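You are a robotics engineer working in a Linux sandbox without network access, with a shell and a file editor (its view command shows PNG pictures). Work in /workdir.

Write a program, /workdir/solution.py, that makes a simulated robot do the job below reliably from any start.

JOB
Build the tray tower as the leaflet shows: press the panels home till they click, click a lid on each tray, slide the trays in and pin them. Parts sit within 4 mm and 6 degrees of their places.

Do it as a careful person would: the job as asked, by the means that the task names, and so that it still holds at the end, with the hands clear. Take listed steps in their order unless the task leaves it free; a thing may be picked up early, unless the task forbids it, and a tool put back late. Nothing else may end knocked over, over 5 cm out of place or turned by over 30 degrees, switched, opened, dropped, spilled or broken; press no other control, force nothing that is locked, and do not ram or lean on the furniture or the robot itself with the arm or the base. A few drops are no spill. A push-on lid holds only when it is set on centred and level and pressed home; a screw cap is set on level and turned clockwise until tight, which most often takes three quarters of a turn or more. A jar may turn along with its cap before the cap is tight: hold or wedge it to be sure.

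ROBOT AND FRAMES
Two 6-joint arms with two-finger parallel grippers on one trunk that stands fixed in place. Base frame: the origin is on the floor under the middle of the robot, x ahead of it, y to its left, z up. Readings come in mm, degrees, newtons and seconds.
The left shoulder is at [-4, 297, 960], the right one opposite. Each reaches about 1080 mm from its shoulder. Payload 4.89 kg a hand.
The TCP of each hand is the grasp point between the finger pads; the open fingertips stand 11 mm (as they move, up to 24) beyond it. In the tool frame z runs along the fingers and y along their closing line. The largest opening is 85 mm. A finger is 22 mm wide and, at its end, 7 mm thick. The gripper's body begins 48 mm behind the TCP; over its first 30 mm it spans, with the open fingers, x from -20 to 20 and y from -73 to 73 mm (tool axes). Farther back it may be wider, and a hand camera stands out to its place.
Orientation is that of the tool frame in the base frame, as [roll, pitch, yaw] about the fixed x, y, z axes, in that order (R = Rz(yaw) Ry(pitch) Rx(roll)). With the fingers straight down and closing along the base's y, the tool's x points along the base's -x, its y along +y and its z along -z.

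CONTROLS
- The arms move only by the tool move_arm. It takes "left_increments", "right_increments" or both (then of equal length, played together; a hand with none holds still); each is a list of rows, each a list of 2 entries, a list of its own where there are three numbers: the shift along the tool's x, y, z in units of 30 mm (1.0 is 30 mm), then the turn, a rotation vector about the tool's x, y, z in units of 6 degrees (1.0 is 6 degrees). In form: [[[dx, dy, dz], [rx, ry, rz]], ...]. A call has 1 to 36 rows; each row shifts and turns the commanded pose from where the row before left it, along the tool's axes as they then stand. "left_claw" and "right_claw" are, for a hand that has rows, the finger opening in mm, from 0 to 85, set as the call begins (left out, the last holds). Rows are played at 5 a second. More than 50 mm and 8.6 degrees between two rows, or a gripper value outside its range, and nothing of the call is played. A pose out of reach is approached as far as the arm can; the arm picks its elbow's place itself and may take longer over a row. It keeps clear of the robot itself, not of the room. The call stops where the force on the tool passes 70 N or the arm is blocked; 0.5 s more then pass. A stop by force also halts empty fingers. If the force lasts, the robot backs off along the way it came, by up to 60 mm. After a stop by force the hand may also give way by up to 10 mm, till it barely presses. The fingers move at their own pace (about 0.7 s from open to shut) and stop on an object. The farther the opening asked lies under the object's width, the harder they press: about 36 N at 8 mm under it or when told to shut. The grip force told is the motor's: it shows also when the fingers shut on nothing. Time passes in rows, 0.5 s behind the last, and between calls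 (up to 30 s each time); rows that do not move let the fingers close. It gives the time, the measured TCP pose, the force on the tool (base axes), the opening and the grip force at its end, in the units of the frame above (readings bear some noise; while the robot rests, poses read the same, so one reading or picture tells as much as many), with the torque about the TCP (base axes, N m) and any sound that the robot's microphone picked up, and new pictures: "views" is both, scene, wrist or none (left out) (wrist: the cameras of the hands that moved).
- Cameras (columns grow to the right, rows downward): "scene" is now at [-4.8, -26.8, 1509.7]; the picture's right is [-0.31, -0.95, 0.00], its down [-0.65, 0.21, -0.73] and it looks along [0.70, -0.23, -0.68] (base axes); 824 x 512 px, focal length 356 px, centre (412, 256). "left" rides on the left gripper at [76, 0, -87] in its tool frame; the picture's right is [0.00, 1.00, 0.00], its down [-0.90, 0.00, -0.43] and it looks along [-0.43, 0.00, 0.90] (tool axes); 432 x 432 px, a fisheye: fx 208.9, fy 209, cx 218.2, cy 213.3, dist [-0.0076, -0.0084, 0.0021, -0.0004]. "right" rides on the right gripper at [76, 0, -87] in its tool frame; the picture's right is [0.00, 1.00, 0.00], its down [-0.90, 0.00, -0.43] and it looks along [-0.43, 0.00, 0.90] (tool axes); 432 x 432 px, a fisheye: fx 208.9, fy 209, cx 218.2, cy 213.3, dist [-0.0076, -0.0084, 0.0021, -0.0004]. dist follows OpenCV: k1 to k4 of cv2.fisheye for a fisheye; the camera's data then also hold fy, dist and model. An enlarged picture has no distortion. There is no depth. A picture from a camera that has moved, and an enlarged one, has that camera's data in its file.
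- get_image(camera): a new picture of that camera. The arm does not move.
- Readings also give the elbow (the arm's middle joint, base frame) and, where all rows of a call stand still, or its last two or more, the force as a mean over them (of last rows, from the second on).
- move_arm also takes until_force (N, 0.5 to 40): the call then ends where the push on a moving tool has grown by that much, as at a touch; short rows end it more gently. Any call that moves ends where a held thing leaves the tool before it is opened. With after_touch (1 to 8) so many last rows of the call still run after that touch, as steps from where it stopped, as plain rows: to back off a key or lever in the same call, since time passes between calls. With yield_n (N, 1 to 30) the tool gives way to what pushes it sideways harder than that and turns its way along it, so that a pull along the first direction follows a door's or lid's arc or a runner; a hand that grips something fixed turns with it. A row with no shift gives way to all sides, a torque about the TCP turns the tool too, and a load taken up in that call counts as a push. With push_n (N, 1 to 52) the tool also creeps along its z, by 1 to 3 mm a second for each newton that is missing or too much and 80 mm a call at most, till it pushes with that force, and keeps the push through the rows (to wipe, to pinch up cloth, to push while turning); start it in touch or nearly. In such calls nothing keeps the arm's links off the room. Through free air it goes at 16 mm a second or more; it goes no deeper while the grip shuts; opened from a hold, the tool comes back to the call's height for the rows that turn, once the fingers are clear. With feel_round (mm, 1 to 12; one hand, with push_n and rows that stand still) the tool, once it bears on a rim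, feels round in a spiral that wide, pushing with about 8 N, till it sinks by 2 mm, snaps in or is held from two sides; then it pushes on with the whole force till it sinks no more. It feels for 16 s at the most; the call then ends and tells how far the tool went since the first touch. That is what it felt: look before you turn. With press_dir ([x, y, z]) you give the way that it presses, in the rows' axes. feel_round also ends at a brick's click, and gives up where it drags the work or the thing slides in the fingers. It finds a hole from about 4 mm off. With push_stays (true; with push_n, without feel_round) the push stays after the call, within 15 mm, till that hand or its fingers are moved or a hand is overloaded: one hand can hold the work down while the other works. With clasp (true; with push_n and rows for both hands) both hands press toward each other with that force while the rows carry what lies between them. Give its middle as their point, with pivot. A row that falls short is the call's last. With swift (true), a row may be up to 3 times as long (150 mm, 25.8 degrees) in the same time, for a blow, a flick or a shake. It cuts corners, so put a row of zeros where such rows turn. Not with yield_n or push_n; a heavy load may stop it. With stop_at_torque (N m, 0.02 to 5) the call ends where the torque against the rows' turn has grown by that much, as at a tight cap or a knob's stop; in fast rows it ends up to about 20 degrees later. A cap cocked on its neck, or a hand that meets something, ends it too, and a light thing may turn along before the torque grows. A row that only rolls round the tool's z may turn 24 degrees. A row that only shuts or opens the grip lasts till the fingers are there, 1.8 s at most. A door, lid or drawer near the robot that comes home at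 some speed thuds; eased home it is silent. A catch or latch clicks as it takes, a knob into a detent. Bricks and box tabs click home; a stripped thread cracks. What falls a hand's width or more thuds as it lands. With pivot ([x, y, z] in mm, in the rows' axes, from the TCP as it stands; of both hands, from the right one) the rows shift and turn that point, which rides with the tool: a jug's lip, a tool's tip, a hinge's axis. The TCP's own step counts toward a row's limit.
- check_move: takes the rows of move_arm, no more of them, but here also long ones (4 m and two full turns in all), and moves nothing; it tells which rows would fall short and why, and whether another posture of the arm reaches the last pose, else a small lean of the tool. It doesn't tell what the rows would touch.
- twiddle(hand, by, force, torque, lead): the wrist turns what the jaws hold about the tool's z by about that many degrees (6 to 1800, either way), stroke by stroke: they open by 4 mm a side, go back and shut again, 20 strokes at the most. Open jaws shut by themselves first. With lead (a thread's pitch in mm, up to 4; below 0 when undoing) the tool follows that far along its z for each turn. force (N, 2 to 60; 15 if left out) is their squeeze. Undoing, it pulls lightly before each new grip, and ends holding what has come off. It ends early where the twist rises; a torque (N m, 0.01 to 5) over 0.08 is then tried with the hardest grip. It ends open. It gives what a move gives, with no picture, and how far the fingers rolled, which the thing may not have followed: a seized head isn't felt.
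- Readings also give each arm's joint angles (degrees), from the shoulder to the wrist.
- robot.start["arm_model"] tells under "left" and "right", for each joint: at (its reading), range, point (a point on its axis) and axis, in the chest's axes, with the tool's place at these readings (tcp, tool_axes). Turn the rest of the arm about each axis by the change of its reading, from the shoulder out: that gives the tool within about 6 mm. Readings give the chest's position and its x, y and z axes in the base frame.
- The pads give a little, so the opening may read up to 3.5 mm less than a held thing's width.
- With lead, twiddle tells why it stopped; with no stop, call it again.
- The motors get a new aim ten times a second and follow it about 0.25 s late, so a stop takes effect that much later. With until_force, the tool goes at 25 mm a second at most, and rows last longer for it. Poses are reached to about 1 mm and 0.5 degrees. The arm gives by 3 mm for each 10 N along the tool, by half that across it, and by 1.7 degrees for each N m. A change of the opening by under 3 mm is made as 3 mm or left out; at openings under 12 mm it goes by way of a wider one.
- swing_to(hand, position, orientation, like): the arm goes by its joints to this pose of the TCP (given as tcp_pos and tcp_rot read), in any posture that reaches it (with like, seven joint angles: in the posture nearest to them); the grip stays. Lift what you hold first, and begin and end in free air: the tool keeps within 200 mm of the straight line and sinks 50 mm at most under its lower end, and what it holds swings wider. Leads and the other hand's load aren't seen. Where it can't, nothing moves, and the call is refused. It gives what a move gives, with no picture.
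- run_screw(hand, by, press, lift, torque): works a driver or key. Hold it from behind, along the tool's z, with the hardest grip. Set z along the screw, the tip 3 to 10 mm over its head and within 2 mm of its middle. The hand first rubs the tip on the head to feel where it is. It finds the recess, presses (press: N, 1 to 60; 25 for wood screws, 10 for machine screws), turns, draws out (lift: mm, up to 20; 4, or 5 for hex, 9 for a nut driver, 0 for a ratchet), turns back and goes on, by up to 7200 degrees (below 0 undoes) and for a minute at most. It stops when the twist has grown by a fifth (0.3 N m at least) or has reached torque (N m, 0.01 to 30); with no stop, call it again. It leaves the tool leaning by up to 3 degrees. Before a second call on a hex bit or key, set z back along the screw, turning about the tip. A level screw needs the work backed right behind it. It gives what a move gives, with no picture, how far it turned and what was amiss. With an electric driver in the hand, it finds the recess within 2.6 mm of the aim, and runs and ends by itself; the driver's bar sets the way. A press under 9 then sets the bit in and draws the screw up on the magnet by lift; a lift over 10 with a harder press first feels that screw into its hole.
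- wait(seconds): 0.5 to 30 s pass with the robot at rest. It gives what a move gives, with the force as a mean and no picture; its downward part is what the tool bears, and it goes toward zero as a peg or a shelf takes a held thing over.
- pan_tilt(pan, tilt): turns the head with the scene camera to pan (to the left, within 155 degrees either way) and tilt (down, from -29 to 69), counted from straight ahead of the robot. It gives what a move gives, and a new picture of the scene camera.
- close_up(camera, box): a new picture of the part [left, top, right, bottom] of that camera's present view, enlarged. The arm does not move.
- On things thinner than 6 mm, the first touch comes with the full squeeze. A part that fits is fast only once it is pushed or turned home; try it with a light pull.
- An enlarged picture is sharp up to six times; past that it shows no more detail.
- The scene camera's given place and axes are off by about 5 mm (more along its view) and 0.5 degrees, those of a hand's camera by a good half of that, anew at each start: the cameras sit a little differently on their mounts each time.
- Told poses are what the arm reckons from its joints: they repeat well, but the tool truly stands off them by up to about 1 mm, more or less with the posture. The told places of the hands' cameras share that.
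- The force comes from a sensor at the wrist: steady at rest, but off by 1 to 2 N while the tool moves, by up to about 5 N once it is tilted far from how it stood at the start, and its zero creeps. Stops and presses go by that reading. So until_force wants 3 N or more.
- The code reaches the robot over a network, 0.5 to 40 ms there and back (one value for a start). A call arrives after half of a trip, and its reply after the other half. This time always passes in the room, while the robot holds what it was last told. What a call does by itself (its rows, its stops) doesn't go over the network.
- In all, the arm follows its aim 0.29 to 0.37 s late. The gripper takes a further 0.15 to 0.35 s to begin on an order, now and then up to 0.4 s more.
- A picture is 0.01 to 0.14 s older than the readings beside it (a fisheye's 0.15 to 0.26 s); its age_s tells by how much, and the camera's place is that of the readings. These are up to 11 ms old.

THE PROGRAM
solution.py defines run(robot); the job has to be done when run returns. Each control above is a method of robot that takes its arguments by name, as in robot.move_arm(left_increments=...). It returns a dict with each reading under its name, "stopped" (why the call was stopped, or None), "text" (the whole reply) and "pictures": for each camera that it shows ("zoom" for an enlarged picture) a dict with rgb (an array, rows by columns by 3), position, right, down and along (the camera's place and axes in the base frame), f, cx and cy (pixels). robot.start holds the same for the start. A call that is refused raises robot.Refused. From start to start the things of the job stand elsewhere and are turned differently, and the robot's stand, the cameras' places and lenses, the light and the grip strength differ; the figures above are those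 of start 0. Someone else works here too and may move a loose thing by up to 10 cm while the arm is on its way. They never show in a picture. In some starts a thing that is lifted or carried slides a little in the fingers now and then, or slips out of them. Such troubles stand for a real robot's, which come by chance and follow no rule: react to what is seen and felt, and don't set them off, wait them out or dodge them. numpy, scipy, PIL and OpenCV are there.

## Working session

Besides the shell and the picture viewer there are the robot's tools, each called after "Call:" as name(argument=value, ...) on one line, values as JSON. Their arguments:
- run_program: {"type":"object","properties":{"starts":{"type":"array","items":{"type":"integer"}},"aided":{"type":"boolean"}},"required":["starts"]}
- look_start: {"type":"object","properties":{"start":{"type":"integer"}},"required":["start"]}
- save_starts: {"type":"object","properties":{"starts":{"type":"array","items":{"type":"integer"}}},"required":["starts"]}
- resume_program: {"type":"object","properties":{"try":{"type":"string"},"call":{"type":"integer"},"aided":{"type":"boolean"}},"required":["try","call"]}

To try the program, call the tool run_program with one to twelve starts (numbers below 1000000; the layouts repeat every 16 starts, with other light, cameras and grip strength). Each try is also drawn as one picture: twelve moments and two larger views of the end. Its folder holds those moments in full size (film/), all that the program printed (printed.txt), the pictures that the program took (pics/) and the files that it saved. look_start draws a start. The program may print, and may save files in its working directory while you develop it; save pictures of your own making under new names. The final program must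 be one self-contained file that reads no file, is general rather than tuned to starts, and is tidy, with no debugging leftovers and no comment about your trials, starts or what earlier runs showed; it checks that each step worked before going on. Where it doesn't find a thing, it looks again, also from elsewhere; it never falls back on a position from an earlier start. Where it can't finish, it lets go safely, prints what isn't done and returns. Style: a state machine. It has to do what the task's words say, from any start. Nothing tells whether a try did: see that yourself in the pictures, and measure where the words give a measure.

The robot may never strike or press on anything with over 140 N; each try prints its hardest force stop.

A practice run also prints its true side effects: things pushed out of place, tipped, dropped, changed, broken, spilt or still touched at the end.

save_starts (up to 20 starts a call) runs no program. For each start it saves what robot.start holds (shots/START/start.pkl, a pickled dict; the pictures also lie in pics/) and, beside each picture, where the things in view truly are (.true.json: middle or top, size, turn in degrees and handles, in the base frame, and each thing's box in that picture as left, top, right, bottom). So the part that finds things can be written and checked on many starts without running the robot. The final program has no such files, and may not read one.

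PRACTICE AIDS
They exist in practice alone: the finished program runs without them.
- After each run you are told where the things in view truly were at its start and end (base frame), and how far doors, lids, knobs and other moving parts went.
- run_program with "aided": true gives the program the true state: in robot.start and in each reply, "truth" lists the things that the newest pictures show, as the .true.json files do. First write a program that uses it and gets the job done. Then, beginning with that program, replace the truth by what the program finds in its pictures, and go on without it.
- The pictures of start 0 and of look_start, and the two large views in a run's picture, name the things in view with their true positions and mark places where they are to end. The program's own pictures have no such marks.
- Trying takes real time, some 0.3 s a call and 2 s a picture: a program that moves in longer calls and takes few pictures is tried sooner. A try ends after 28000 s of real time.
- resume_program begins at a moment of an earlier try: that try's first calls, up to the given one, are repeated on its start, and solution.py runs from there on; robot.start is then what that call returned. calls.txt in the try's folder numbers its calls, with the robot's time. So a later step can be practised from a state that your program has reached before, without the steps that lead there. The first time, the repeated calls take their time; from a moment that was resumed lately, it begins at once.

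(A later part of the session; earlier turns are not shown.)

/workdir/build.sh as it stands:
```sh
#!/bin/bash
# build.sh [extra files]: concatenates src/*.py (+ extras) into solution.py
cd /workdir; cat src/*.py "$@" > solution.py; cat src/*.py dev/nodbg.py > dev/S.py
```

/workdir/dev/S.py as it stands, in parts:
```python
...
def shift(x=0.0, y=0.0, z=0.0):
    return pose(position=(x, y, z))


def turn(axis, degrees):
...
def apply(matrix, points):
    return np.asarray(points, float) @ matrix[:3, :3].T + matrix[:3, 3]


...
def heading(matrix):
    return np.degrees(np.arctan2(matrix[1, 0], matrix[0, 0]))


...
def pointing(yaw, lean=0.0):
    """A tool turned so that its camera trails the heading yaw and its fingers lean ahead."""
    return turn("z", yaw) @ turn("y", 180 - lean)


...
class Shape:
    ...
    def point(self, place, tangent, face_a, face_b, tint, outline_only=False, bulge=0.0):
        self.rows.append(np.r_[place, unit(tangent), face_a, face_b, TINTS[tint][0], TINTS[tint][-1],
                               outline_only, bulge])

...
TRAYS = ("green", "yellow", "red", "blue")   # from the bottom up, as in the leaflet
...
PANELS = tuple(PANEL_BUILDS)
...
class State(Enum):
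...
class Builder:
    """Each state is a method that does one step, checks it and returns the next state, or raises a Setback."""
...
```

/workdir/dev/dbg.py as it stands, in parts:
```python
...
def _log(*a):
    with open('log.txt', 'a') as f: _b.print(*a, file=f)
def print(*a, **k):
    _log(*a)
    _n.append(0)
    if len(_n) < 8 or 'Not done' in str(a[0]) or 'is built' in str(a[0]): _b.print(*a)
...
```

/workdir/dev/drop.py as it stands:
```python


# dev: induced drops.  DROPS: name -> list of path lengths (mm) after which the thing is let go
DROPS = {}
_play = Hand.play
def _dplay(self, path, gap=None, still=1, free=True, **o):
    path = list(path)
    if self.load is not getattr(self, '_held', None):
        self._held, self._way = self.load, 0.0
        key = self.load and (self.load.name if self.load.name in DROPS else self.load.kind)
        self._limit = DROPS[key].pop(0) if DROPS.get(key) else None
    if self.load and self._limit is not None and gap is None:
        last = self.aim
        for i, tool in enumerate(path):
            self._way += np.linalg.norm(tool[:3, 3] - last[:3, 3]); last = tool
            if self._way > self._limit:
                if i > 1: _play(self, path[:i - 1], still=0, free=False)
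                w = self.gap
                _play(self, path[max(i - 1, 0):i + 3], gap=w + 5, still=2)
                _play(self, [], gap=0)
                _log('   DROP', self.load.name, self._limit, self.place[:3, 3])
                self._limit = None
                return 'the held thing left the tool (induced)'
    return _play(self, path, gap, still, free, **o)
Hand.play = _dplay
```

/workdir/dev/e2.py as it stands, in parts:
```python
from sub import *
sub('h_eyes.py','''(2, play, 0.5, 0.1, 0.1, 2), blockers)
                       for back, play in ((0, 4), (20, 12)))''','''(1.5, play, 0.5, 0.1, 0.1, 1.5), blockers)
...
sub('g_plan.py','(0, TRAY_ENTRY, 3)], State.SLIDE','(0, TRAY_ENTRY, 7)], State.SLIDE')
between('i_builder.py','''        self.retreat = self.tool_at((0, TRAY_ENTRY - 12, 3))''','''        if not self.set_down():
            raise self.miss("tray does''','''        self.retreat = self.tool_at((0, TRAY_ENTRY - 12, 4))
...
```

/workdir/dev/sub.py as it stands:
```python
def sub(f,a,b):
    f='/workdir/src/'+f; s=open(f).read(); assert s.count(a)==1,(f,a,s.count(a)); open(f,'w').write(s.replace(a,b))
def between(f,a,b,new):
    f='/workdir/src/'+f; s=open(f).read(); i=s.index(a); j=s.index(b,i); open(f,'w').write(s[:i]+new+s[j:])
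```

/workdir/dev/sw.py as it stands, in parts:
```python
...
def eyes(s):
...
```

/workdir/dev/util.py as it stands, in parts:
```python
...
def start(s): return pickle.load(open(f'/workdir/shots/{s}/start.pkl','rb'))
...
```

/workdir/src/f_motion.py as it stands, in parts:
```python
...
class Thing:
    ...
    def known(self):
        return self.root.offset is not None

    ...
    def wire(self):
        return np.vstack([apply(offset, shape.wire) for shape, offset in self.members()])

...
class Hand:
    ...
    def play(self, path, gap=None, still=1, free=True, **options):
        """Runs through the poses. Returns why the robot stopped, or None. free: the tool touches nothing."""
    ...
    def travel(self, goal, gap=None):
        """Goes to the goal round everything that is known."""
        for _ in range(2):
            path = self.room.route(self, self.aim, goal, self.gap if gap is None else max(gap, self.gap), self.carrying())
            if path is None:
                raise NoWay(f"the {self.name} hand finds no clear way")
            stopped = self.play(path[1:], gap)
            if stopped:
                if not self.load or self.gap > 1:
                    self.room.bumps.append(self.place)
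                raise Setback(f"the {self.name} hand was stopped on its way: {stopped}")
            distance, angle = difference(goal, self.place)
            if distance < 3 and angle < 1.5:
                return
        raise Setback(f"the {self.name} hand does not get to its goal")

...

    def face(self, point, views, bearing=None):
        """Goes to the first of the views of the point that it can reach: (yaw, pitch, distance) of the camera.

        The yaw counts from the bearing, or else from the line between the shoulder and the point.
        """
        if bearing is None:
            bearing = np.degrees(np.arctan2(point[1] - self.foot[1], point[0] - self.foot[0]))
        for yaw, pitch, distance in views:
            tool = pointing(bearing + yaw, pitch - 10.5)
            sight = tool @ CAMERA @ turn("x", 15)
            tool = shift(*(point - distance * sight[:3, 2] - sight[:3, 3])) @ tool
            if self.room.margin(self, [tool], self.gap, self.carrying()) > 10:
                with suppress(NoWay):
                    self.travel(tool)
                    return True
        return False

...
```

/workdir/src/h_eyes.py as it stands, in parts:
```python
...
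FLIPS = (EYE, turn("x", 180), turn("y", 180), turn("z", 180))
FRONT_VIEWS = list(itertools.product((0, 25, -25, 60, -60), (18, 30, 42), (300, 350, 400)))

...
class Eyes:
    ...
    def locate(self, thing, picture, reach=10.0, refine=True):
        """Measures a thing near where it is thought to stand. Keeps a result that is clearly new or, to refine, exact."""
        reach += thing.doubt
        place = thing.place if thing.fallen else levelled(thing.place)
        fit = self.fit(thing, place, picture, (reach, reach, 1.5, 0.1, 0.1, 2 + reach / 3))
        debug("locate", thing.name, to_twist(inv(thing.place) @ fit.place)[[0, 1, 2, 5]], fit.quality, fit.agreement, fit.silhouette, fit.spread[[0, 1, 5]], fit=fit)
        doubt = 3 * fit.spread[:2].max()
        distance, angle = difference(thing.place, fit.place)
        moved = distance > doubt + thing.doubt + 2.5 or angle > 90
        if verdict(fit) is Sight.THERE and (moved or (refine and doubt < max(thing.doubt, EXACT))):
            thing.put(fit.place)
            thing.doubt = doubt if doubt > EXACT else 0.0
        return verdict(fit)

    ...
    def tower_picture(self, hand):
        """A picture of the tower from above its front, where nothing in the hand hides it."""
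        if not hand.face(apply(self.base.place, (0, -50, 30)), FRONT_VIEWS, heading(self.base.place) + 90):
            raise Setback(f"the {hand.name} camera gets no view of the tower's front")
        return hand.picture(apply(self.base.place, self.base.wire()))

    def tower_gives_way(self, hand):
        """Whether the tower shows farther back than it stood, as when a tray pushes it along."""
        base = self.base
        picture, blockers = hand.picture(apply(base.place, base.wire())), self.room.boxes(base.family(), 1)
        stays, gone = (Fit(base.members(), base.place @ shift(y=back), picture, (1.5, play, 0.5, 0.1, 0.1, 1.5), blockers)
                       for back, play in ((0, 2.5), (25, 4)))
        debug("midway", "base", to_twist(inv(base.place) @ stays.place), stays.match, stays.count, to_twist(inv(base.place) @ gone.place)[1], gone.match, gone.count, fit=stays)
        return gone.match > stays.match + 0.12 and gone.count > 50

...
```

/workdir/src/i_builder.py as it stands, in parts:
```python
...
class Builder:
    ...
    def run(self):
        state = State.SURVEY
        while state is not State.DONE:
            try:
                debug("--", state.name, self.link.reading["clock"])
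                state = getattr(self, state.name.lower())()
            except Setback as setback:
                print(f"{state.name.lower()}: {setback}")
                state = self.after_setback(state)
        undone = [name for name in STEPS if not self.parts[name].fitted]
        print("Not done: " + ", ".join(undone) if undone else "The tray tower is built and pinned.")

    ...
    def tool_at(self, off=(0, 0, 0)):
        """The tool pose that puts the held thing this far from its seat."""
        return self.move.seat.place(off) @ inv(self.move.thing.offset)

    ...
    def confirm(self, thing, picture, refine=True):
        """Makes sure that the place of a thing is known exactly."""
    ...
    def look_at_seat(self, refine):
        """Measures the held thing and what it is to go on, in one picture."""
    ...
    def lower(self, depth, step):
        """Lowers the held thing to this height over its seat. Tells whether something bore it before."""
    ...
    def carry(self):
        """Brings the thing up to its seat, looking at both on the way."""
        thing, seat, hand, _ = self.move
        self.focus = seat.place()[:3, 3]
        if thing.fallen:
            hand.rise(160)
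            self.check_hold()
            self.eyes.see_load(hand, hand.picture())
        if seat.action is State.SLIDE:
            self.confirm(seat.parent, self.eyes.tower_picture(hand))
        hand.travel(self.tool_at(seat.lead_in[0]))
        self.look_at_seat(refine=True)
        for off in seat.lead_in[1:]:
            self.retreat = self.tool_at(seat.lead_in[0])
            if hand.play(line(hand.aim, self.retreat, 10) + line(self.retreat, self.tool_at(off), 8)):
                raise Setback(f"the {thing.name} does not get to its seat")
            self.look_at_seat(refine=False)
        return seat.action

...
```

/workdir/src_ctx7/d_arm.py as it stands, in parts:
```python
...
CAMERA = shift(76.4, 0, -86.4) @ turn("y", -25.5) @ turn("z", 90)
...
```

```bash
cd /workdir/dev; python3 - <<'E'
from sub import *
sub('f_motion.py','''        """Goes to the goal round everything that is known."""
        for _ in range(2):''','''        """Goes to the goal round everything that is known."""
        if gap is not None and gap < self.gap - 10:
            self.play([], gap)
        for _ in range(2):''')
sub('f_motion.py','''                if not self.load or self.gap > 1:
                    self.room.bumps''','''                if "left the tool" not in stopped:
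                    self.room.bumps''')
sub('f_motion.py','''    def face(self, point, views, bearing=None):
        """Goes to the first of the views of the point that it can reach: (yaw, pitch, distance) of the camera.

        The yaw counts from the bearing, or else from the line between the shoulder and the point.
        """''','''    def face(self, point, views, bearing=None, above=15.0):
        """Goes to the first of the views of the point that it can reach: (yaw, pitch, distance) of the camera.

        The yaw counts from the bearing, or else from the line between the shoulder and the point. The point comes
        to lie the given angle above the picture's middle, away from the fingers.
        """''')
sub('f_motion.py','''pointing(bearing + yaw, pitch - 10.5)
            sight = tool @ CAMERA @ turn("x", 15)''','''pointing(bearing + yaw, pitch + above - CAMERA_TILT)
            sight = tool @ CAMERA @ turn("x", above)''')
sub('h_eyes.py','''FRONT_VIEWS = ''','''TRAY_VIEWS = list(itertools.product((0, 40, -40, 90, -90), (0, 12, 25), (195, 250)))
FRONT_VIEWS = ''')
sub('h_eyes.py','''    def tower_gives_way(''','''    def tray_picture(self, hand, tray, bearing):
        """A picture of a tray from where the lid in the hand does not hide it, or None."""
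        if hand.face(tray.middle, TRAY_VIEWS, bearing, CAMERA_TILT):
            return hand.picture(apply(tray.place, tray.wire()))
        return None

    def tower_gives_way(''')
sub('h_eyes.py','''distance > doubt + thing.doubt + 2.5 or''','''distance > doubt + thing.doubt + (2.5 if refine else 7) or''')
sub('i_builder.py','''        if seat.action is State.SLIDE:
            self.confirm(seat.parent, self.eyes.tower_picture(hand))
        hand.travel(self.tool_at(seat.lead_in[0]))
        self.look_at_seat(refine=True)
''','''        picture = None
        if seat.action is State.SLIDE:
            picture = self.eyes.tower_picture(hand)
        elif seat.parent and seat.parent.kind in TRAYS:
            picture = self.eyes.tray_picture(hand, seat.parent, heading(self.tool_at()) + 180)
        if picture:
            self.confirm(seat.parent, picture)
        hand.travel(self.tool_at(seat.lead_in[0]))
        self.look_at_seat(refine=not picture)
''')
sub('i_builder.py','''                print(f"{state.name.lower()}: {setback}")
''','''                print(f"{state.name.lower()}: {setback}")
                if isinstance(setback, NoWay):
                    self.room.bumps.clear()
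''')
E
cat ../src/d_arm.py; sed -n '/PICK .*/,$p' ../runs/019_start44/log.txt | grep -B14 -A40 "check: the lid 4" | cut -c1-200
```

```text
# ---------------------------------------------------------------- the shape of the robot

HANDS = ("left", "right")
CAMERA = shift(76.4, 0, -86.4) @ turn("y", -25.5) @ turn("z", 90)
OPEN = 85.0


def fingertip(gap):
    """How far the fingertips stand beyond the TCP at this opening."""
    return 11 + 0.95 * (np.sqrt(57.15 ** 2 - (gap / 2 - 5) ** 2) - 43.1)


def gripper_boxes(gap):
    """The gripper in the tool frame; the first two boxes are the finger pads."""
    tip, half = fingertip(gap), gap / 2
    pads, rest = [], []
    for side in (1, -1):
        pads.append(Box((-11, 11), (side * half, side * (half + 7.5)), (tip - 38, tip)))
        rest.append(Box((-8, 8), (side * (half + 7), side * (half + 14)), (tip - 41, tip - 6)))
        rest.append(Box((-14, 14), (side * (half + 2), side * (half + 33)), (tip - 56, tip - 40)))
        for near, far in (((half + 8, tip - 47), (13, -80)), ((half + 26, tip - 50), (half / 3 + 50, tip - 101))):
            dy, dz = side * (far[0] - near[0]), far[1] - near[1]
            link = shift(0, side * near[0], near[1]) @ turn("x", np.degrees(np.arctan2(dz, dy)))
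            rest.append(Box((-19, 19), (-5, np.hypot(dy, dz) + 5), (-7, 7), link))
    rest += [Box((-8, 8), (-27, 27), (-70, -48)), Box((-15, 15), (-27, 27), (-70, -54)),
             Box((-18, 18), (-41, 41), (-100, -66)),
             Box((-37, 37), (-26, 26), (-150, -99)), Box((-26, 26), (-37, 37), (-150, -99)),
             Box((-56, -32), (-17, 17), (-127, -83))]
    camera = Box((-14, 14), (-13, 13), (-29, -1), CAMERA)
    return pads + rest + [camera]


def ball_chain(start, end, radius, count):
    share = np.linspace(0, 1, count)[:, None]
    centres = start[..., None, :] * (1 - share) + end[..., None, :] * share
    return np.concatenate([centres, np.full(centres.shape[:-1] + (1,), float(radius))], axis=-1)


class Arm:
    """Closed-form kinematics of one arm in its elbow-up posture. The left arm is worked out in a mirror."""

    def __init__(self, model, chest):
        points, axes = np.array(model["point"]), np.array(model["axis"])
        self.mirror = np.array([1, -np.sign(points[0, 1]), 1])
        self.foot = (points[0] + chest) * self.mirror
        across = axes[1]
        level = points - np.outer(points @ across, across)
        self.upper = np.linalg.norm(level[3] - level[1])
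        self.fore = np.linalg.norm(level[4] - level[3])
        self.offsets = np.abs((points[[1, 4, 5]] - points[0]) @ across)
        self.wrist = abs((points[6] - points[5]) @ axes[5])
        self.hand = abs((np.array(model["tcp"]) - points[5]) @ axes[6])
        self.limits = np.array(model["range"])[[0, 1, 3, 4, 5, 6]]

    def solve(self, tools):
        """For tool poses: the joint angles, the reach to spare, and balls (x, y, z, radius) that fill the links."""
        x_axis, z_axis, tcp = (tools[..., :3, i] * self.mirror for i in (0, 2, 3))
        centre = tcp - self.hand * z_axis
        span = centre - self.foot
        flat_span = np.maximum(np.hypot(span[..., 0], span[..., 1]), self.offsets[2] + 1)
        pan = np.arctan2(span[..., 1], span[..., 0]) - np.arcsin(self.offsets[2] / flat_span)
        ahead = np.stack([np.cos(pan), np.sin(pan), 0 * pan], axis=-1)
        inward = np.cross(UP, ahead)
        link = unit(np.cross(z_axis, inward))
        wrist = centre - self.wrist * link - self.offsets[2] * inward
        out, up = dot(wrist - self.foot, ahead), (wrist - self.foot)[..., 2]
        length = np.hypot(out, up)
        bend = np.arccos(np.clip((length ** 2 - self.upper ** 2 - self.fore ** 2) / (2 * self.upper * self.fore), -1, 1))
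        lift = np.arctan2(out, up) - np.arctan2(self.fore * np.sin(bend), self.upper + self.fore * np.cos(bend))
        pitch = lift + bend + np.arctan2(link[..., 2], dot(link, ahead))
        swing = np.arccos(np.clip(dot(z_axis, inward), -1, 1))
        roll = np.arctan2(dot(np.cross(-link, x_axis), z_axis), dot(-link, x_axis))
        joints = np.degrees(np.stack([pan, lift, bend, pitch, swing, roll], axis=-1))
        elbow = self.foot + self.upper * (np.sin(lift)[..., None] * ahead + np.cos(lift)[..., None] * UP)
        shoulder_in, fore_in, wrist_in = (offset * inward for offset in self.offsets)
        balls = np.concatenate([
            ball_chain(self.foot + shoulder_in, elbow + shoulder_in, 58, 8),
            ball_chain(elbow + 25 * inward, elbow + 145 * inward, 62, 3),
            ball_chain(elbow + fore_in, wrist + fore_in, 43, 10),
            ball_chain(wrist - 13 * inward, wrist + wrist_in, 45, 5),
            ball_chain(wrist + wrist_in - 15 * link, centre, 44, 4),
            ball_chain(centre - 20 * z_axis, centre + 80 * z_axis, 43, 5)], axis=-2)
        balls[..., :3] *= self.mirror
        return joints, self.upper + self.fore - length, balls
   locate lid 4 [1.52 0.5  0.98 0.02] 1.00 1.00 102 [0.08 0.15 0.13] #73.0
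   grip 12.00 [ 0.2 -0.1  0.3] 
   lift 12.00 [ 0.5 -0.6 -0.7] 
   -- CARRY 687.80 
   load lid 4 firm [ 0.32  0.15  0.8   0.04  0.19 -0.02] 0.16 0.16 0.13 84 TRUE-prior [0.7 0.1 0.4] -fit [ 0.3 -0.1 -0.4] tilt 0 0.50 #74.0
   -- LAY 689.90 
   down [ 0.79  0.45 16.08] [-0.2 -0.1  0.2] 
   down [-0.31  0.45 11.28] [-0.2 -0.2  0.2] 
   down [-0.21  0.45  6.88] [-0.3 -0.3  0.1] 
   down [-0.21  0.55  1.68] [-0.7  0.1  0.6] 
   down [-0.29  0.54  0.97] [ 0.2 -0.1  2.9] 
   -- RELEASE 703.30 
   -- CHECK 707.80 
   locate lid 4 [ 0.49 -2.82  2.14 20.77] 0.53 0.53 102 [0.1  0.31 0.17] #75.0
check: the lid 4 is not where it was
   -- RECOVER 707.80 
   -- SEARCH 712.00 
   locate blue [-0.62 -0.13  0.53  0.33] 0.95 0.95 80 [0.26 0.34 0.4 ] #76.0
   locate leaflet [-0.92  0.9  -0.33  0.01] 0.85 0.93 34 [0.84 0.48 0.25] #76.1
   locate base [-2.1  -1.23 -0.39  0.55] 0.83 0.69 18 [3.25 3.06 3.2 ] #76.2
   locate table [ 0.   -0.32  0.41  0.41] 1.00 1.00 81 [3.05 1.14 0.12] #76.3
   find lid 4 (array([ 951.22, -463.27]), np.float64(50.50131910116507)) 
   -- PLAN 713.70 
   move lid 4 blue right (30, 12, 29, 3.0, False, (0, 0, 10)) 23.38 24.00 
   -- PICK 713.70 
   locate lid 4 [0.12 0.45 0.6  0.23] 1.00 1.00 102 [0.05 0.16 0.13] #77.0
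   grip 12.00 [ 0.5 -0.4 -0.3] 
   lift 12.00 [ 0.5 -0.1 -1.2] 
   -- CARRY 729.60 
   load lid 4 firm [ 0.25  0.08  0.76 -0.   -0.3  -0.03] 0.99 0.99 0.98 83 TRUE-prior [-0.1  0.6  0.2] -fit [-0.2  0.5 -0.6] tilt 0 0.30 #78.0
   locate blue [ 0.4  -0.22  0.05  0.38] 0.92 0.84 71 [0.1  0.12 0.12] #78.1
   load lid 4 firm [-0.58  0.03 -0.43  0.01  0.03 -0.08] 1.00 1.00 1.00 82 TRUE-prior [-0.2  0.2 -0.7] -fit [ 0.3  0.2 -0.3] tilt 1 0.20 #79.0
   locate blue [-0.01 -0.12  1.34 -0.05] 0.68 0.67 41 [0.56 0.18 0.48] #79.1
   -- PRESS 734.50 
   down [-0.03 -0.16  2.68] [-0.2  0.   0.2] 
   press [-0.03 -0.16  2.68] [0.3 0.  0.1] 12.00 
   press [0.07 0.1  2.51] [0.  0.2 5.5] 12.00 
   press [0.04 0.43 2.43] [-1.2  0.3 11.8] 12.00 
   press [0.05 0.49 2.34] [-2.6  0.2 17.6] 12.00 
   press [-0.05  0.57  2.18] [-3.7  0.2 20.9] 12.00 
     * move_arm None ['heard: snap']
   home [0.03 0.36 1.27] [-4.1  0.2 25.2] 
   -- RELEASE 744.60 
   -- CHECK 749.40 
   locate blue [-0.13  0.22  1.27  0.15] 0.94 0.90 126 [0.06 0.1  0.06] #80.0
   -- PLAN 749.40 
   move blue base right (10, 26, 40, 2.0, False, (0, 0, 10)) 29.53 20.00 
   -- PICK 749.40 
   locate blue [-0.19  0.21 -0.44 -0.04] 0.96 0.89 100 [0.07 0.21 0.07] #81.0
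   grip 26.00 [-0.5  0.4  0.5] 
   lift 26.00 [ 0.1  0.7 -1.4] 
   -- CARRY 763.20 
   locate base [ 0.04 -0.26  0.07  0.01] 0.99 0.86 149 [0.06 0.07 0.07] #82.0
   load blue firm [-0.75 -0.45 -0.09 -0.03  0.23  0.02] 0.84 0.84 0.86 44 TRUE-prior [0.3 0.  1.3] -fit [0.9 0.5 1.2] tilt 0 0.20 #83.0
   load blue firm [ 0.29  0.39  0.47 -0.04 -0.62  0.  ] 0.92 0.92 0.93 46 TRUE-prior [0.4 0.3 0.4] -fit [ 0.4 -0.1  0.5] tilt 0 0.70 #84.0
```

```bash
cd /workdir/dev; python3 - <<'E'
from sub import *
sub('d_arm.py','''CAMERA = shift(76.4, 0, -86.4) @ turn("y", -25.5) @ turn("z", 90)''','''CAMERA_TILT = 25.5
CAMERA = shift(76.4, 0, -86.4) @ turn("y", -CAMERA_TILT) @ turn("z", 90)''')
E
cat > drop2.py <<'E'


# dev: panels only, each dropped once
STEPS = PANELS + ("top",)
def run(robot):
    rng = np.random.default_rng(int(robot.start['pictures']['scene']['rgb'].sum()) % 100000)
    for name in PANELS:
        DROPS[name] = [rng.choice([rng.uniform(35, 55), rng.uniform(55, 110), rng.uniform(110, 250)])]
    _log(DROPS)
    Builder(robot).run()
E
cd ..; ./build.sh dev/dbg.py dev/drop.py dev/drop2.py; python3 -c "import solution"
```

```text
(no output)
```

Call:
run_program(starts=[16,17,18,20,21,22,23,24], aided=true)

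```text
start 16: the program ran to its end; ended at 644 s after 334 calls; force stops 0; side effects: none; picture: runs/020_start16/film.png
truly, at the start (base frame, mm): tower base middle [738.0, -205.0, 749.0], turned 90.0 degrees; green drill tray middle [726.0, -480.0, 747.0], turned -80.0 degrees; yellow drill tray middle [698.0, -318.0, 747.0], turned -88.0 degrees; red drill tray middle [711.0, -582.0, 747.0], turned 95.0 degrees; blue drill tray middle [724.0, -393.0, 747.0], turned -88.0 degrees; locking pin middle [689.0, 86.0, 815.0], turned -82.0 degrees; teal tower side middle [848.0, 133.0, 822.0], turned -85.0 degrees; tower back middle [855.0, 51.0, 822.0], turned -85.0 degrees; purple tower side middle [862.0, -31.0, 822.0], turned -85.0 degrees; tower top middle [702.0, -75.0, 754.0], turned 76.0 degrees; tray lid middle [1006.0, -549.0, 747.0], turned -2.0 degrees; tray lid middle [894.0, -189.0, 747.0], turned -97.0 degrees; tray lid middle [918.0, -521.0, 747.0], turned 163.0 degrees; tray lid middle [900.0, -315.0, 747.0], turned -114.0 degrees; pin block middle [689.0, 86.0, 762.0], turned -82.0 degrees; panel rack middle [855.0, 51.0, 749.0], turned -85.0 degrees
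truly, at the end (base frame, mm): tower base middle [737.0, -203.0, 749.0], turned 91.0 degrees; green drill tray middle [726.0, -480.0, 747.0], turned -80.0 degrees; yellow drill tray middle [698.0, -318.0, 747.0], turned -88.0 degrees; red drill tray middle [711.0, -582.0, 747.0], turned 95.0 degrees; blue drill tray middle [724.0, -393.0, 747.0], turned -88.0 degrees; locking pin middle [689.0, 86.0, 815.0], turned -82.0 degrees; teal tower side middle [728.0, -232.0, 822.0], turned 91.0 degrees; tower back middle [679.0, -205.0, 822.0], turned 91.0 degrees; purple tower side middle [727.0, -175.0, 822.0], turned 92.0 degrees; tower top middle [723.0, -204.0, 904.0], turned 91.0 degrees; tray lid middle [1006.0, -549.0, 747.0], turned -2.0 degrees; tray lid middle [895.0, -190.0, 747.0], turned -97.0 degrees; tray lid middle [918.0, -521.0, 747.0], turned 163.0 degrees; tray lid middle [900.0, -315.0, 747.0], turned -114.0 degrees
pick: the back does not come up
pick: the back is not where it was
pick: the purple does not come up
carry: the right hand was stopped on its way: stopped in row 1 (right hand): the held thing left the tool; the commanded pose is now the measured one
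carry: the right hand was stopped on its way: the held thing left the tool (induced)
pick: the top does not come up
The tray tower is built and pinned.

start 17: the program ran to its end; ended at 485 s after 229 calls; force stops 0; side effects: none; picture: runs/020_start17/film.png
truly, at the start (base frame, mm): tower base middle [639.0, 518.0, 749.0], turned -39.0 degrees; green drill tray middle [752.0, 204.0, 747.0], turned -53.0 degrees; yellow drill tray middle [606.0, 316.0, 747.0], turned 149.0 degrees; red drill tray middle [786.0, 77.0, 747.0], turned -31.0 degrees; blue drill tray middle [698.0, 286.0, 747.0], turned -41.0 degrees; locking pin middle [349.0, 574.0, 815.0], turned -17.0 degrees; teal tower side middle [447.0, 773.0, 822.0], turned -53.0 degrees; tower back middle [496.0, 707.0, 822.0], turned -53.0 degrees; purple tower side middle [546.0, 641.0, 822.0], turned -53.0 degrees; tower top middle [459.0, 407.0, 754.0], turned -49.0 degrees; tray lid middle [894.0, 333.0, 747.0], turned -29.0 degrees; tray lid middle [738.0, 452.0, 747.0], turned -38.0 degrees; tray lid middle [980.0, 287.0, 747.0], turned 138.0 degrees; tray lid middle [807.0, 398.0, 747.0], turned -49.0 degrees; roof knob middle [233.0, 986.0, 770.0], turned -45.0 degrees; pin block middle [349.0, 574.0, 762.0], turned -17.0 degrees
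truly, at the end (base frame, mm): tower base middle [639.0, 518.0, 749.0], turned -39.0 degrees; green drill tray middle [752.0, 204.0, 747.0], turned -53.0 degrees; yellow drill tray middle [606.0, 316.0, 747.0], turned 149.0 degrees; red drill tray middle [786.0, 77.0, 747.0], turned -31.0 degrees; blue drill tray middle [698.0, 286.0, 747.0], turned -41.0 degrees; locking pin middle [349.0, 574.0, 815.0], turned -17.0 degrees; teal tower side middle [447.0, 773.0, 822.0], turned -53.0 degrees; tower back middle [490.0, 702.0, 822.0], turned -53.0 degrees; purple tower side middle [546.0, 641.0, 822.0], turned -53.0 degrees; tower top middle [459.0, 407.0, 754.0], turned -49.0 degrees; tray lid middle [894.0, 333.0, 747.0], turned -29.0 degrees; tray lid middle [738.0, 452.0, 747.0], turned -38.0 degrees; tray lid middle [980.0, 287.0, 747.0], turned 138.0 degrees; tray lid middle [807.0, 398.0, 747.0], turned -49.0 degrees; pin block middle [349.0, 574.0, 762.0], turned -17.0 degrees
pick: the back does not come up
pick: the back is not held as it should be
pick: the back is not held as it should be
pick: the back is not held as it should be
pick: the back is not held as it should be
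pick: the back is not held as it should be
Not done: back, purple, teal, top

start 18: the program crashed; ended at 308 s after 140 calls; force stops 0; side effects: tower back is still touched; picture: runs/020_start18/film.png
truly, at the start (base frame, mm): tower base middle [773.0, -150.0, 749.0], turned -83.0 degrees; green drill tray middle [601.0, -421.0, 747.0], turned -89.0 degrees; yellow drill tray middle [574.0, -188.0, 747.0], turned 65.0 degrees; red drill tray middle [609.0, -510.0, 747.0], turned -91.0 degrees; blue drill tray middle [585.0, -344.0, 747.0], turned -84.0 degrees; locking pin middle [576.0, 125.0, 815.0], turned -109.0 degrees; teal tower side middle [764.0, 157.0, 822.0], turned -76.0 degrees; tower back middle [785.0, 77.0, 822.0], turned -76.0 degrees; purple tower side middle [805.0, -3.0, 822.0], turned -76.0 degrees; tower top middle [633.0, 22.0, 754.0], turned 93.0 degrees; tray lid middle [753.0, -429.0, 747.0], turned 8.0 degrees; tray lid middle [822.0, -302.0, 747.0], turned -106.0 degrees; tray lid middle [885.0, -514.0, 747.0], turned -180.0 degrees; tray lid middle [874.0, -405.0, 747.0], turned 108.0 degrees; pin block middle [576.0, 125.0, 762.0], turned -109.0 degrees; panel rack middle [785.0, 77.0, 749.0], turned -76.0 degrees
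truly, at the end (base frame, mm): tower base middle [776.0, -153.0, 749.0], turned -82.0 degrees; green drill tray middle [601.0, -421.0, 747.0], turned -89.0 degrees; yellow drill tray middle [574.0, -188.0, 747.0], turned 65.0 degrees; red drill tray middle [609.0, -510.0, 747.0], turned -91.0 degrees; blue drill tray middle [585.0, -344.0, 747.0], turned -84.0 degrees; locking pin middle [576.0, 125.0, 815.0], turned -109.0 degrees; teal tower side middle [764.0, 157.0, 822.0], turned -76.0 degrees; tower back middle [761.0, -126.0, 775.0], turned 28.0 degrees; purple tower side middle [805.0, -3.0, 822.0], turned -75.0 degrees; tower top middle [633.0, 22.0, 754.0], turned 93.0 degrees; tray lid middle [753.0, -429.0, 747.0], turned 8.0 degrees; tray lid middle [822.0, -302.0, 747.0], turned -106.0 degrees; tray lid middle [885.0, -514.0, 747.0], turned -180.0 degrees; tray lid middle [874.0, -405.0, 747.0], turned 108.0 degrees; panel rack middle [785.0, 77.0, 749.0], turned -76.0 degrees; pin block middle [576.0, 125.0, 762.0], turned -109.0 degrees
 line 75, in <module>
  File "solution.py", line 2573, in run
    Builder(robot).run()
    ~~~~~~~~~~~~~~~~~~^^
  File "solution.py", line 2099, in run
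    state = getattr(self, state.name.lower())()
  File "solution.py", line 2353, in carry
    self.look_at_seat(refine=not picture)
    ~~~~~~~~~~~~~~~~~^^^^^^^^^^^^^^^^^^^^
  File "solution.py", line 2194, in look_at_seat
    if self.eyes.see_load(hand, picture) in (Sight.GONE, Sight.DOUBTFUL) and seat.action is not State.LAY:
       ~~~~~~~~~~~~~~~~~~^^^^^^^^^^^^^^^
  File "solution.py", line 1889, in see_load
    fit = firm = attempt(0, 0, (1.5, 0.7, 1.5, 0.4, 1, 0.4))
                 ~~~~~~~^^^^^^^^^^^^^^^^^^^^^^^^^^^^^^^^^^^^
  File "solution.py", line 1878, in attempt
    return Fit(load.members(), start, picture, play, blockers, hand.place)
  File "solution.py", line 2529, in _init
    self.prior = place; _fi(self, members, place, *a, **k)
                        ~~~^^^^^^^^^^^^^^^^^^^^^^^^^^^^^^^
  File "solution.py", line 542, in __init__
    self.refine()
    ~~~~~~~~~~~^^
  File "solution.py", line 578, in refine
    traces = self.traces(round(reach * self.grain))
  File "solution.py", line 550, in traces
    found = [Trace(shape, self.place @ offset, picture, sum(boxes[:i] + boxes[i + 1:], []), self.blockers,
             ~~~~~^^^^^^^^^^^^^^^^^^^^^^^^^^^^^^^^^^^^^^^^^^^^^^^^^^^^^^^^^^^^^^^^^^^^^^^^^^^^^^^^^^^^^^^^
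                   reach, self.place @ self.mount)
                   ^^^^^^^^^^^^^^^^^^^^^^^^^^^^^^^
  File "solution.py", line 493, in __init__
    colours = sum(picture.sample(line + side * along[:, None]) for side in (-1.5, -0.5, 0.5, 1.5)) / 4
              ~~~^^^^^^^^^^^^^^^^^^^^^^^^^^^^^^^^^^^^^^^^^^^^^^^^^^^^^^^^^^^^^^^^^^^^^^^^^^^^^^^^^
  File "solution.py", line 493, in <genexpr>
    colours = sum(picture.sample(line + side * along[:, None]) for side in (-1.5, -0.5, 0.5, 1.5)) / 4
                  ~~~~~~~~~~~~~~^^^^^^^^^^^^^^^^^^^^^^^^^^^^^^
  File "solution.py", line 447, in sample
    return cv2.remap(self.rgb, pixels[..., 0], pixels[..., 1], cv2.INTER_LINEAR, borderMode=cv2.BORDER_REPLICATE)
           ~~~~~~~~~^^^^^^^^^^^^^^^^^^^^^^^^^^^^^^^^^^^^^^^^^^^^^^^^^^^^^^^^^^^^^^^^^^^^^^^^^^^^^^^^^^^^^^^^^^^^^
cv2.error: OpenCV(4.12.0) /io/opencv/modules/imgproc/src/imgwarp.cpp:1713: error: (-215:Assertion failed) dst.cols < SHRT_MAX && dst.rows < SHRT_MAX && src.cols < SHRT_MAX && src.rows < SHRT_MAX in function 'remap'

start 20: the program ran to its end; ended at 788 s after 458 calls; force stops 0; side effects: none; picture: runs/020_start20/film.png
truly, at the start (base frame, mm): tower base middle [748.0, -193.0, 749.0], turned -82.0 degrees; green drill tray middle [667.0, -485.0, 747.0], turned -90.0 degrees; yellow drill tray middle [580.0, -274.0, 747.0], turned 76.0 degrees; red drill tray middle [595.0, -568.0, 747.0], turned 94.0 degrees; blue drill tray middle [616.0, -405.0, 747.0], turned -98.0 degrees; locking pin middle [656.0, 82.0, 815.0], turned -71.0 degrees; teal tower side middle [805.0, 99.0, 822.0], turned -79.0 degrees; tower back middle [820.0, 18.0, 822.0], turned -79.0 degrees; purple tower side middle [835.0, -63.0, 822.0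], turned -79.0 degrees; tower top middle [654.0, -47.0, 754.0], turned 111.0 degrees; tray lid middle [864.0, -476.0, 747.0], turned -92.0 degrees; tray lid middle [742.0, -313.0, 747.0], turned -87.0 degrees; tray lid middle [818.0, -567.0, 747.0], turned -124.0 degrees; tray lid middle [889.0, -401.0, 747.0], turned -86.0 degrees; pin block middle [656.0, 82.0, 762.0], turned -71.0 degrees; panel rack middle [820.0, 18.0, 749.0], turned -79.0 degrees
truly, at the end (base frame, mm): tower base middle [747.0, -195.0, 749.0], turned -82.0 degrees; green drill tray middle [667.0, -485.0, 747.0], turned -90.0 degrees; yellow drill tray middle [580.0, -274.0, 747.0], turned 76.0 degrees; red drill tray middle [595.0, -568.0, 747.0], turned 94.0 degrees; blue drill tray middle [616.0, -405.0, 747.0], turned -98.0 degrees; locking pin middle [656.0, 82.0, 815.0], turned -71.0 degrees; teal tower side middle [753.0, -165.0, 822.0], turned -82.0 degrees; tower back middle [805.0, -187.0, 822.0], turned -82.0 degrees; purple tower side middle [761.0, -222.0, 822.0], turned -83.0 degrees; tower top middle [761.0, -192.0, 904.0], turned -82.0 degrees; tray lid middle [864.0, -476.0, 747.0], turned -92.0 degrees; tray lid middle [742.0, -313.0, 747.0], turned -87.0 degrees; tray lid middle [818.0, -567.0, 747.0], turned -124.0 degrees; tray lid middle [889.0, -401.0, 747.0], turned -86.0 degrees
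carry: the right hand was stopped on its way: the held thing left the tool (induced)
press: the back slides in the fingers as it is pressed
press: the back does not click home
press: the back slides in the fingers as it is pressed
carry: the right hand was stopped on its way: the held thing left the tool (induced)
carry: the right hand was stopped on its way: the held thing left the tool (induced)
The tray tower is built and pinned.

start 21: the program ran to its end; ended at 2313 s after 1033 calls; force stops 0; side effects: none; picture: runs/020_start21/film.png
truly, at the start (base frame, mm): tower base middle [797.0, -143.0, 749.0], turned -90.0 degrees; green drill tray middle [694.0, -458.0, 747.0], turned -86.0 degrees; yellow drill tray middle [629.0, -237.0, 747.0], turned 83.0 degrees; red drill tray middle [692.0, -564.0, 747.0], turned 82.0 degrees; blue drill tray middle [656.0, -374.0, 747.0], turned -88.0 degrees; locking pin middle [611.0, 64.0, 815.0], turned -106.0 degrees; teal tower side middle [891.0, 141.0, 822.0], turned -97.0 degrees; tower back middle [881.0, 59.0, 822.0], turned -97.0 degrees; purple tower side middle [871.0, -23.0, 822.0], turned -97.0 degrees; tower top middle [638.0, -108.0, 754.0], turned -151.0 degrees; tray lid middle [986.0, -352.0, 747.0], turned 126.0 degrees; tray lid middle [868.0, -245.0, 747.0], turned -89.0 degrees; tray lid middle [871.0, -497.0, 747.0], turned -146.0 degrees; tray lid middle [827.0, -354.0, 747.0], turned -113.0 degrees; pin block middle [611.0, 64.0, 762.0], turned -106.0 degrees; panel rack middle [881.0, 59.0, 749.0], turned -97.0 degrees
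truly, at the end (base frame, mm): tower base middle [797.0, -143.0, 749.0], turned -90.0 degrees; green drill tray middle [694.0, -458.0, 747.0], turned -86.0 degrees; yellow drill tray middle [629.0, -237.0, 747.0], turned 83.0 degrees; red drill tray middle [692.0, -564.0, 747.0], turned 82.0 degrees; blue drill tray middle [656.0, -374.0, 747.0], turned -88.0 degrees; locking pin middle [611.0, 64.0, 815.0], turned -106.0 degrees; teal tower side middle [891.0, 141.0, 822.0], turned -97.0 degrees; tower back middle [920.0, 31.0, 761.0], turned -93.0 degrees; purple tower side middle [871.0, -23.0, 822.0], turned -97.0 degrees; tower top middle [638.0, -108.0, 754.0], turned -151.0 degrees; tray lid middle [986.0, -352.0, 747.0], turned 126.0 degrees; tray lid middle [868.0, -245.0, 747.0], turned -89.0 degrees; tray lid middle [871.0, -497.0, 747.0], turned -146.0 degrees; tray lid middle [827.0, -354.0, 747.0], turned -113.0 degrees
carry: the right hand was stopped on its way: the held thing left the tool (induced)
pick: the back is not where it was
pick: the back is not where it was
pick: the back is not held as it should be
pick: the back is not where it was
plan: no hand gets at the back part
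Not done: back, purple, teal, top

start 22: the program ran to its end; ended at 865 s after 376 calls; force stops 0; side effects: none; picture: runs/020_start22/film.png
truly, at the start (base frame, mm): tower base middle [823.0, -223.0, 749.0], turned -109.0 degrees; green drill tray middle [729.0, -535.0, 747.0], turned -90.0 degrees; yellow drill tray middle [638.0, -321.0, 747.0], turned 134.0 degrees; red drill tray middle [700.0, -637.0, 747.0], turned -87.0 degrees; blue drill tray middle [678.0, -445.0, 747.0], turned 81.0 degrees; locking pin middle [690.0, 30.0, 815.0], turned -63.0 degrees; teal tower side middle [867.0, 79.0, 822.0], turned -93.0 degrees; tower back middle [864.0, -3.0, 822.0], turned -93.0 degrees; purple tower side middle [860.0, -86.0, 822.0], turned -93.0 degrees; tower top middle [639.0, -96.0, 754.0], turned -108.0 degrees; tray lid middle [898.0, -532.0, 747.0], turned -94.0 degrees; tray lid middle [795.0, -361.0, 747.0], turned 97.0 degrees; tray lid middle [913.0, -624.0, 747.0], turned -105.0 degrees; tray lid middle [815.0, -450.0, 747.0], turned -86.0 degrees; pin block middle [690.0, 30.0, 762.0], turned -63.0 degrees; panel rack middle [864.0, -3.0, 749.0], turned -93.0 degrees
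truly, at the end (base frame, mm): tower base middle [823.0, -223.0, 749.0], turned -108.0 degrees; green drill tray middle [729.0, -535.0, 747.0], turned -90.0 degrees; yellow drill tray middle [638.0, -321.0, 747.0], turned 134.0 degrees; red drill tray middle [700.0, -637.0, 747.0], turned -87.0 degrees; blue drill tray middle [678.0, -445.0, 747.0], turned 81.0 degrees; locking pin middle [689.0, 31.0, 815.0], turned -63.0 degrees; teal tower side middle [906.0, 20.0, 763.0], turned 174.0 degrees; tower back middle [878.0, -241.0, 822.0], turned -108.0 degrees; purple tower side middle [823.0, -253.0, 822.0], turned -108.0 degrees; tower top middle [637.0, -96.0, 754.0], turned -107.0 degrees; tray lid middle [898.0, -532.0, 747.0], turned -94.0 degrees; tray lid middle [795.0, -361.0, 747.0], turned 97.0 degrees; tray lid middle [913.0, -624.0, 747.0], turned -105.0 degrees; tray lid middle [815.0, -450.0, 747.0], turned -86.0 degrees
carry: the right hand was stopped on its way: the held thing left the tool (induced)
press: the back slides in the fingers as it is pressed
carry: the right hand was stopped on its way: the held thing left the tool (induced)
pick: the right hand finds no clear way
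carry: the right hand was stopped on its way: the held thing left the tool (induced)
plan: the left camera has too few views of the base
Not done: teal, top

start 23: the program ran to its end; ended at 527 s after 268 calls; force stops 0; side effects: none; picture: runs/020_start23/film.png
truly, at the start (base frame, mm): tower base middle [749.0, -136.0, 749.0], turned -95.0 degrees; green drill tray middle [670.0, -446.0, 747.0], turned -91.0 degrees; yellow drill tray middle [685.0, -264.0, 747.0], turned -70.0 degrees; red drill tray middle [564.0, -534.0, 747.0], turned -92.0 degrees; blue drill tray middle [629.0, -362.0, 747.0], turned 90.0 degrees; locking pin middle [664.0, 158.0, 815.0], turned -103.0 degrees; teal tower side middle [778.0, 165.0, 822.0], turned -86.0 degrees; tower back middle [783.0, 83.0, 822.0], turned -86.0 degrees; purple tower side middle [788.0, 1.0, 822.0], turned -86.0 degrees; tower top middle [595.0, 15.0, 754.0], turned 44.0 degrees; tray lid middle [811.0, -443.0, 747.0], turned -94.0 degrees; tray lid middle [853.0, -265.0, 747.0], turned -179.0 degrees; tray lid middle [953.0, -532.0, 747.0], turned 90.0 degrees; tray lid middle [908.0, -395.0, 747.0], turned -2.0 degrees; pin block middle [664.0, 158.0, 762.0], turned -103.0 degrees; panel rack middle [783.0, 83.0, 749.0], turned -86.0 degrees
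truly, at the end (base frame, mm): tower base middle [749.0, -137.0, 749.0], turned -96.0 degrees; green drill tray middle [670.0, -446.0, 747.0], turned -91.0 degrees; yellow drill tray middle [685.0, -264.0, 747.0], turned -70.0 degrees; red drill tray middle [564.0, -534.0, 747.0], turned -92.0 degrees; blue drill tray middle [629.0, -362.0, 747.0], turned 90.0 degrees; locking pin middle [664.0, 158.0, 815.0], turned -103.0 degrees; teal tower side middle [761.0, -110.0, 822.0], turned -96.0 degrees; tower back middle [807.0, -143.0, 822.0], turned -95.0 degrees; purple tower side middle [756.0, -166.0, 822.0], turned -95.0 degrees; tower top middle [763.0, -138.0, 904.0], turned -95.0 degrees; tray lid middle [811.0, -443.0, 747.0], turned -94.0 degrees; tray lid middle [853.0, -265.0, 747.0], turned -179.0 degrees; tray lid middle [953.0, -532.0, 747.0], turned 90.0 degrees; tray lid middle [908.0, -395.0, 747.0], turned -2.0 degrees
pick: the back does not come up
pick: the back is not where it was
pick: the purple does not come up
pick: the teal does not come up
The tray tower is built and pinned.

start 24: the program ran to its end; ended at 427 s after 224 calls; force stops 0; side effects: none; picture: runs/020_start24/film.png
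truly, at the start (base frame, mm): tower base middle [823.0, -122.0, 749.0], turned 87.0 degrees; green drill tray middle [656.0, -430.0, 747.0], turned -89.0 degrees; yellow drill tray middle [618.0, -249.0, 747.0], turned 74.0 degrees; red drill tray middle [649.0, -530.0, 747.0], turned 61.0 degrees; blue drill tray middle [638.0, -354.0, 747.0], turned -90.0 degrees; locking pin middle [613.0, 85.0, 815.0], turned -88.0 degrees; teal tower side middle [835.0, 154.0, 822.0], turned -89.0 degrees; tower back middle [836.0, 71.0, 822.0], turned -89.0 degrees; purple tower side middle [836.0, -11.0, 822.0], turned -89.0 degrees; tower top middle [629.0, -83.0, 754.0], turned -164.0 degrees; tray lid middle [914.0, -417.0, 747.0], turned -95.0 degrees; tray lid middle [801.0, -249.0, 747.0], turned -80.0 degrees; tray lid middle [976.0, -521.0, 747.0], turned -30.0 degrees; tray lid middle [795.0, -359.0, 747.0], turned -68.0 degrees; pin block middle [613.0, 85.0, 762.0], turned -88.0 degrees; panel rack middle [836.0, 71.0, 749.0], turned -89.0 degrees
truly, at the end (base frame, mm): tower base middle [823.0, -122.0, 749.0], turned 87.0 degrees; green drill tray middle [656.0, -430.0, 747.0], turned -89.0 degrees; yellow drill tray middle [618.0, -249.0, 747.0], turned 74.0 degrees; red drill tray middle [649.0, -530.0, 747.0], turned 61.0 degrees; blue drill tray middle [638.0, -354.0, 747.0], turned -90.0 degrees; locking pin middle [613.0, 85.0, 815.0], turned -88.0 degrees; teal tower side middle [835.0, 155.0, 822.0], turned -89.0 degrees; tower back middle [844.0, 73.0, 822.0], turned -89.0 degrees; purple tower side middle [837.0, -10.0, 822.0], turned -89.0 degrees; tower top middle [629.0, -83.0, 754.0], turned -164.0 degrees; tray lid middle [914.0, -417.0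, 747.0], turned -95.0 degrees; tray lid middle [801.0, -249.0, 747.0], turned -80.0 degrees; tray lid middle [976.0, -521.0, 747.0], turned -30.0 degrees; tray lid middle [795.0, -359.0, 747.0], turned -68.0 degrees
pick: the back does not come up
pick: the back is not where it was
pick: the back is not held as it should be
pick: the back is not where it was
pick: the back is not held as it should be
pick: the back is not held as it should be
Not done: back, purple, teal, top
```

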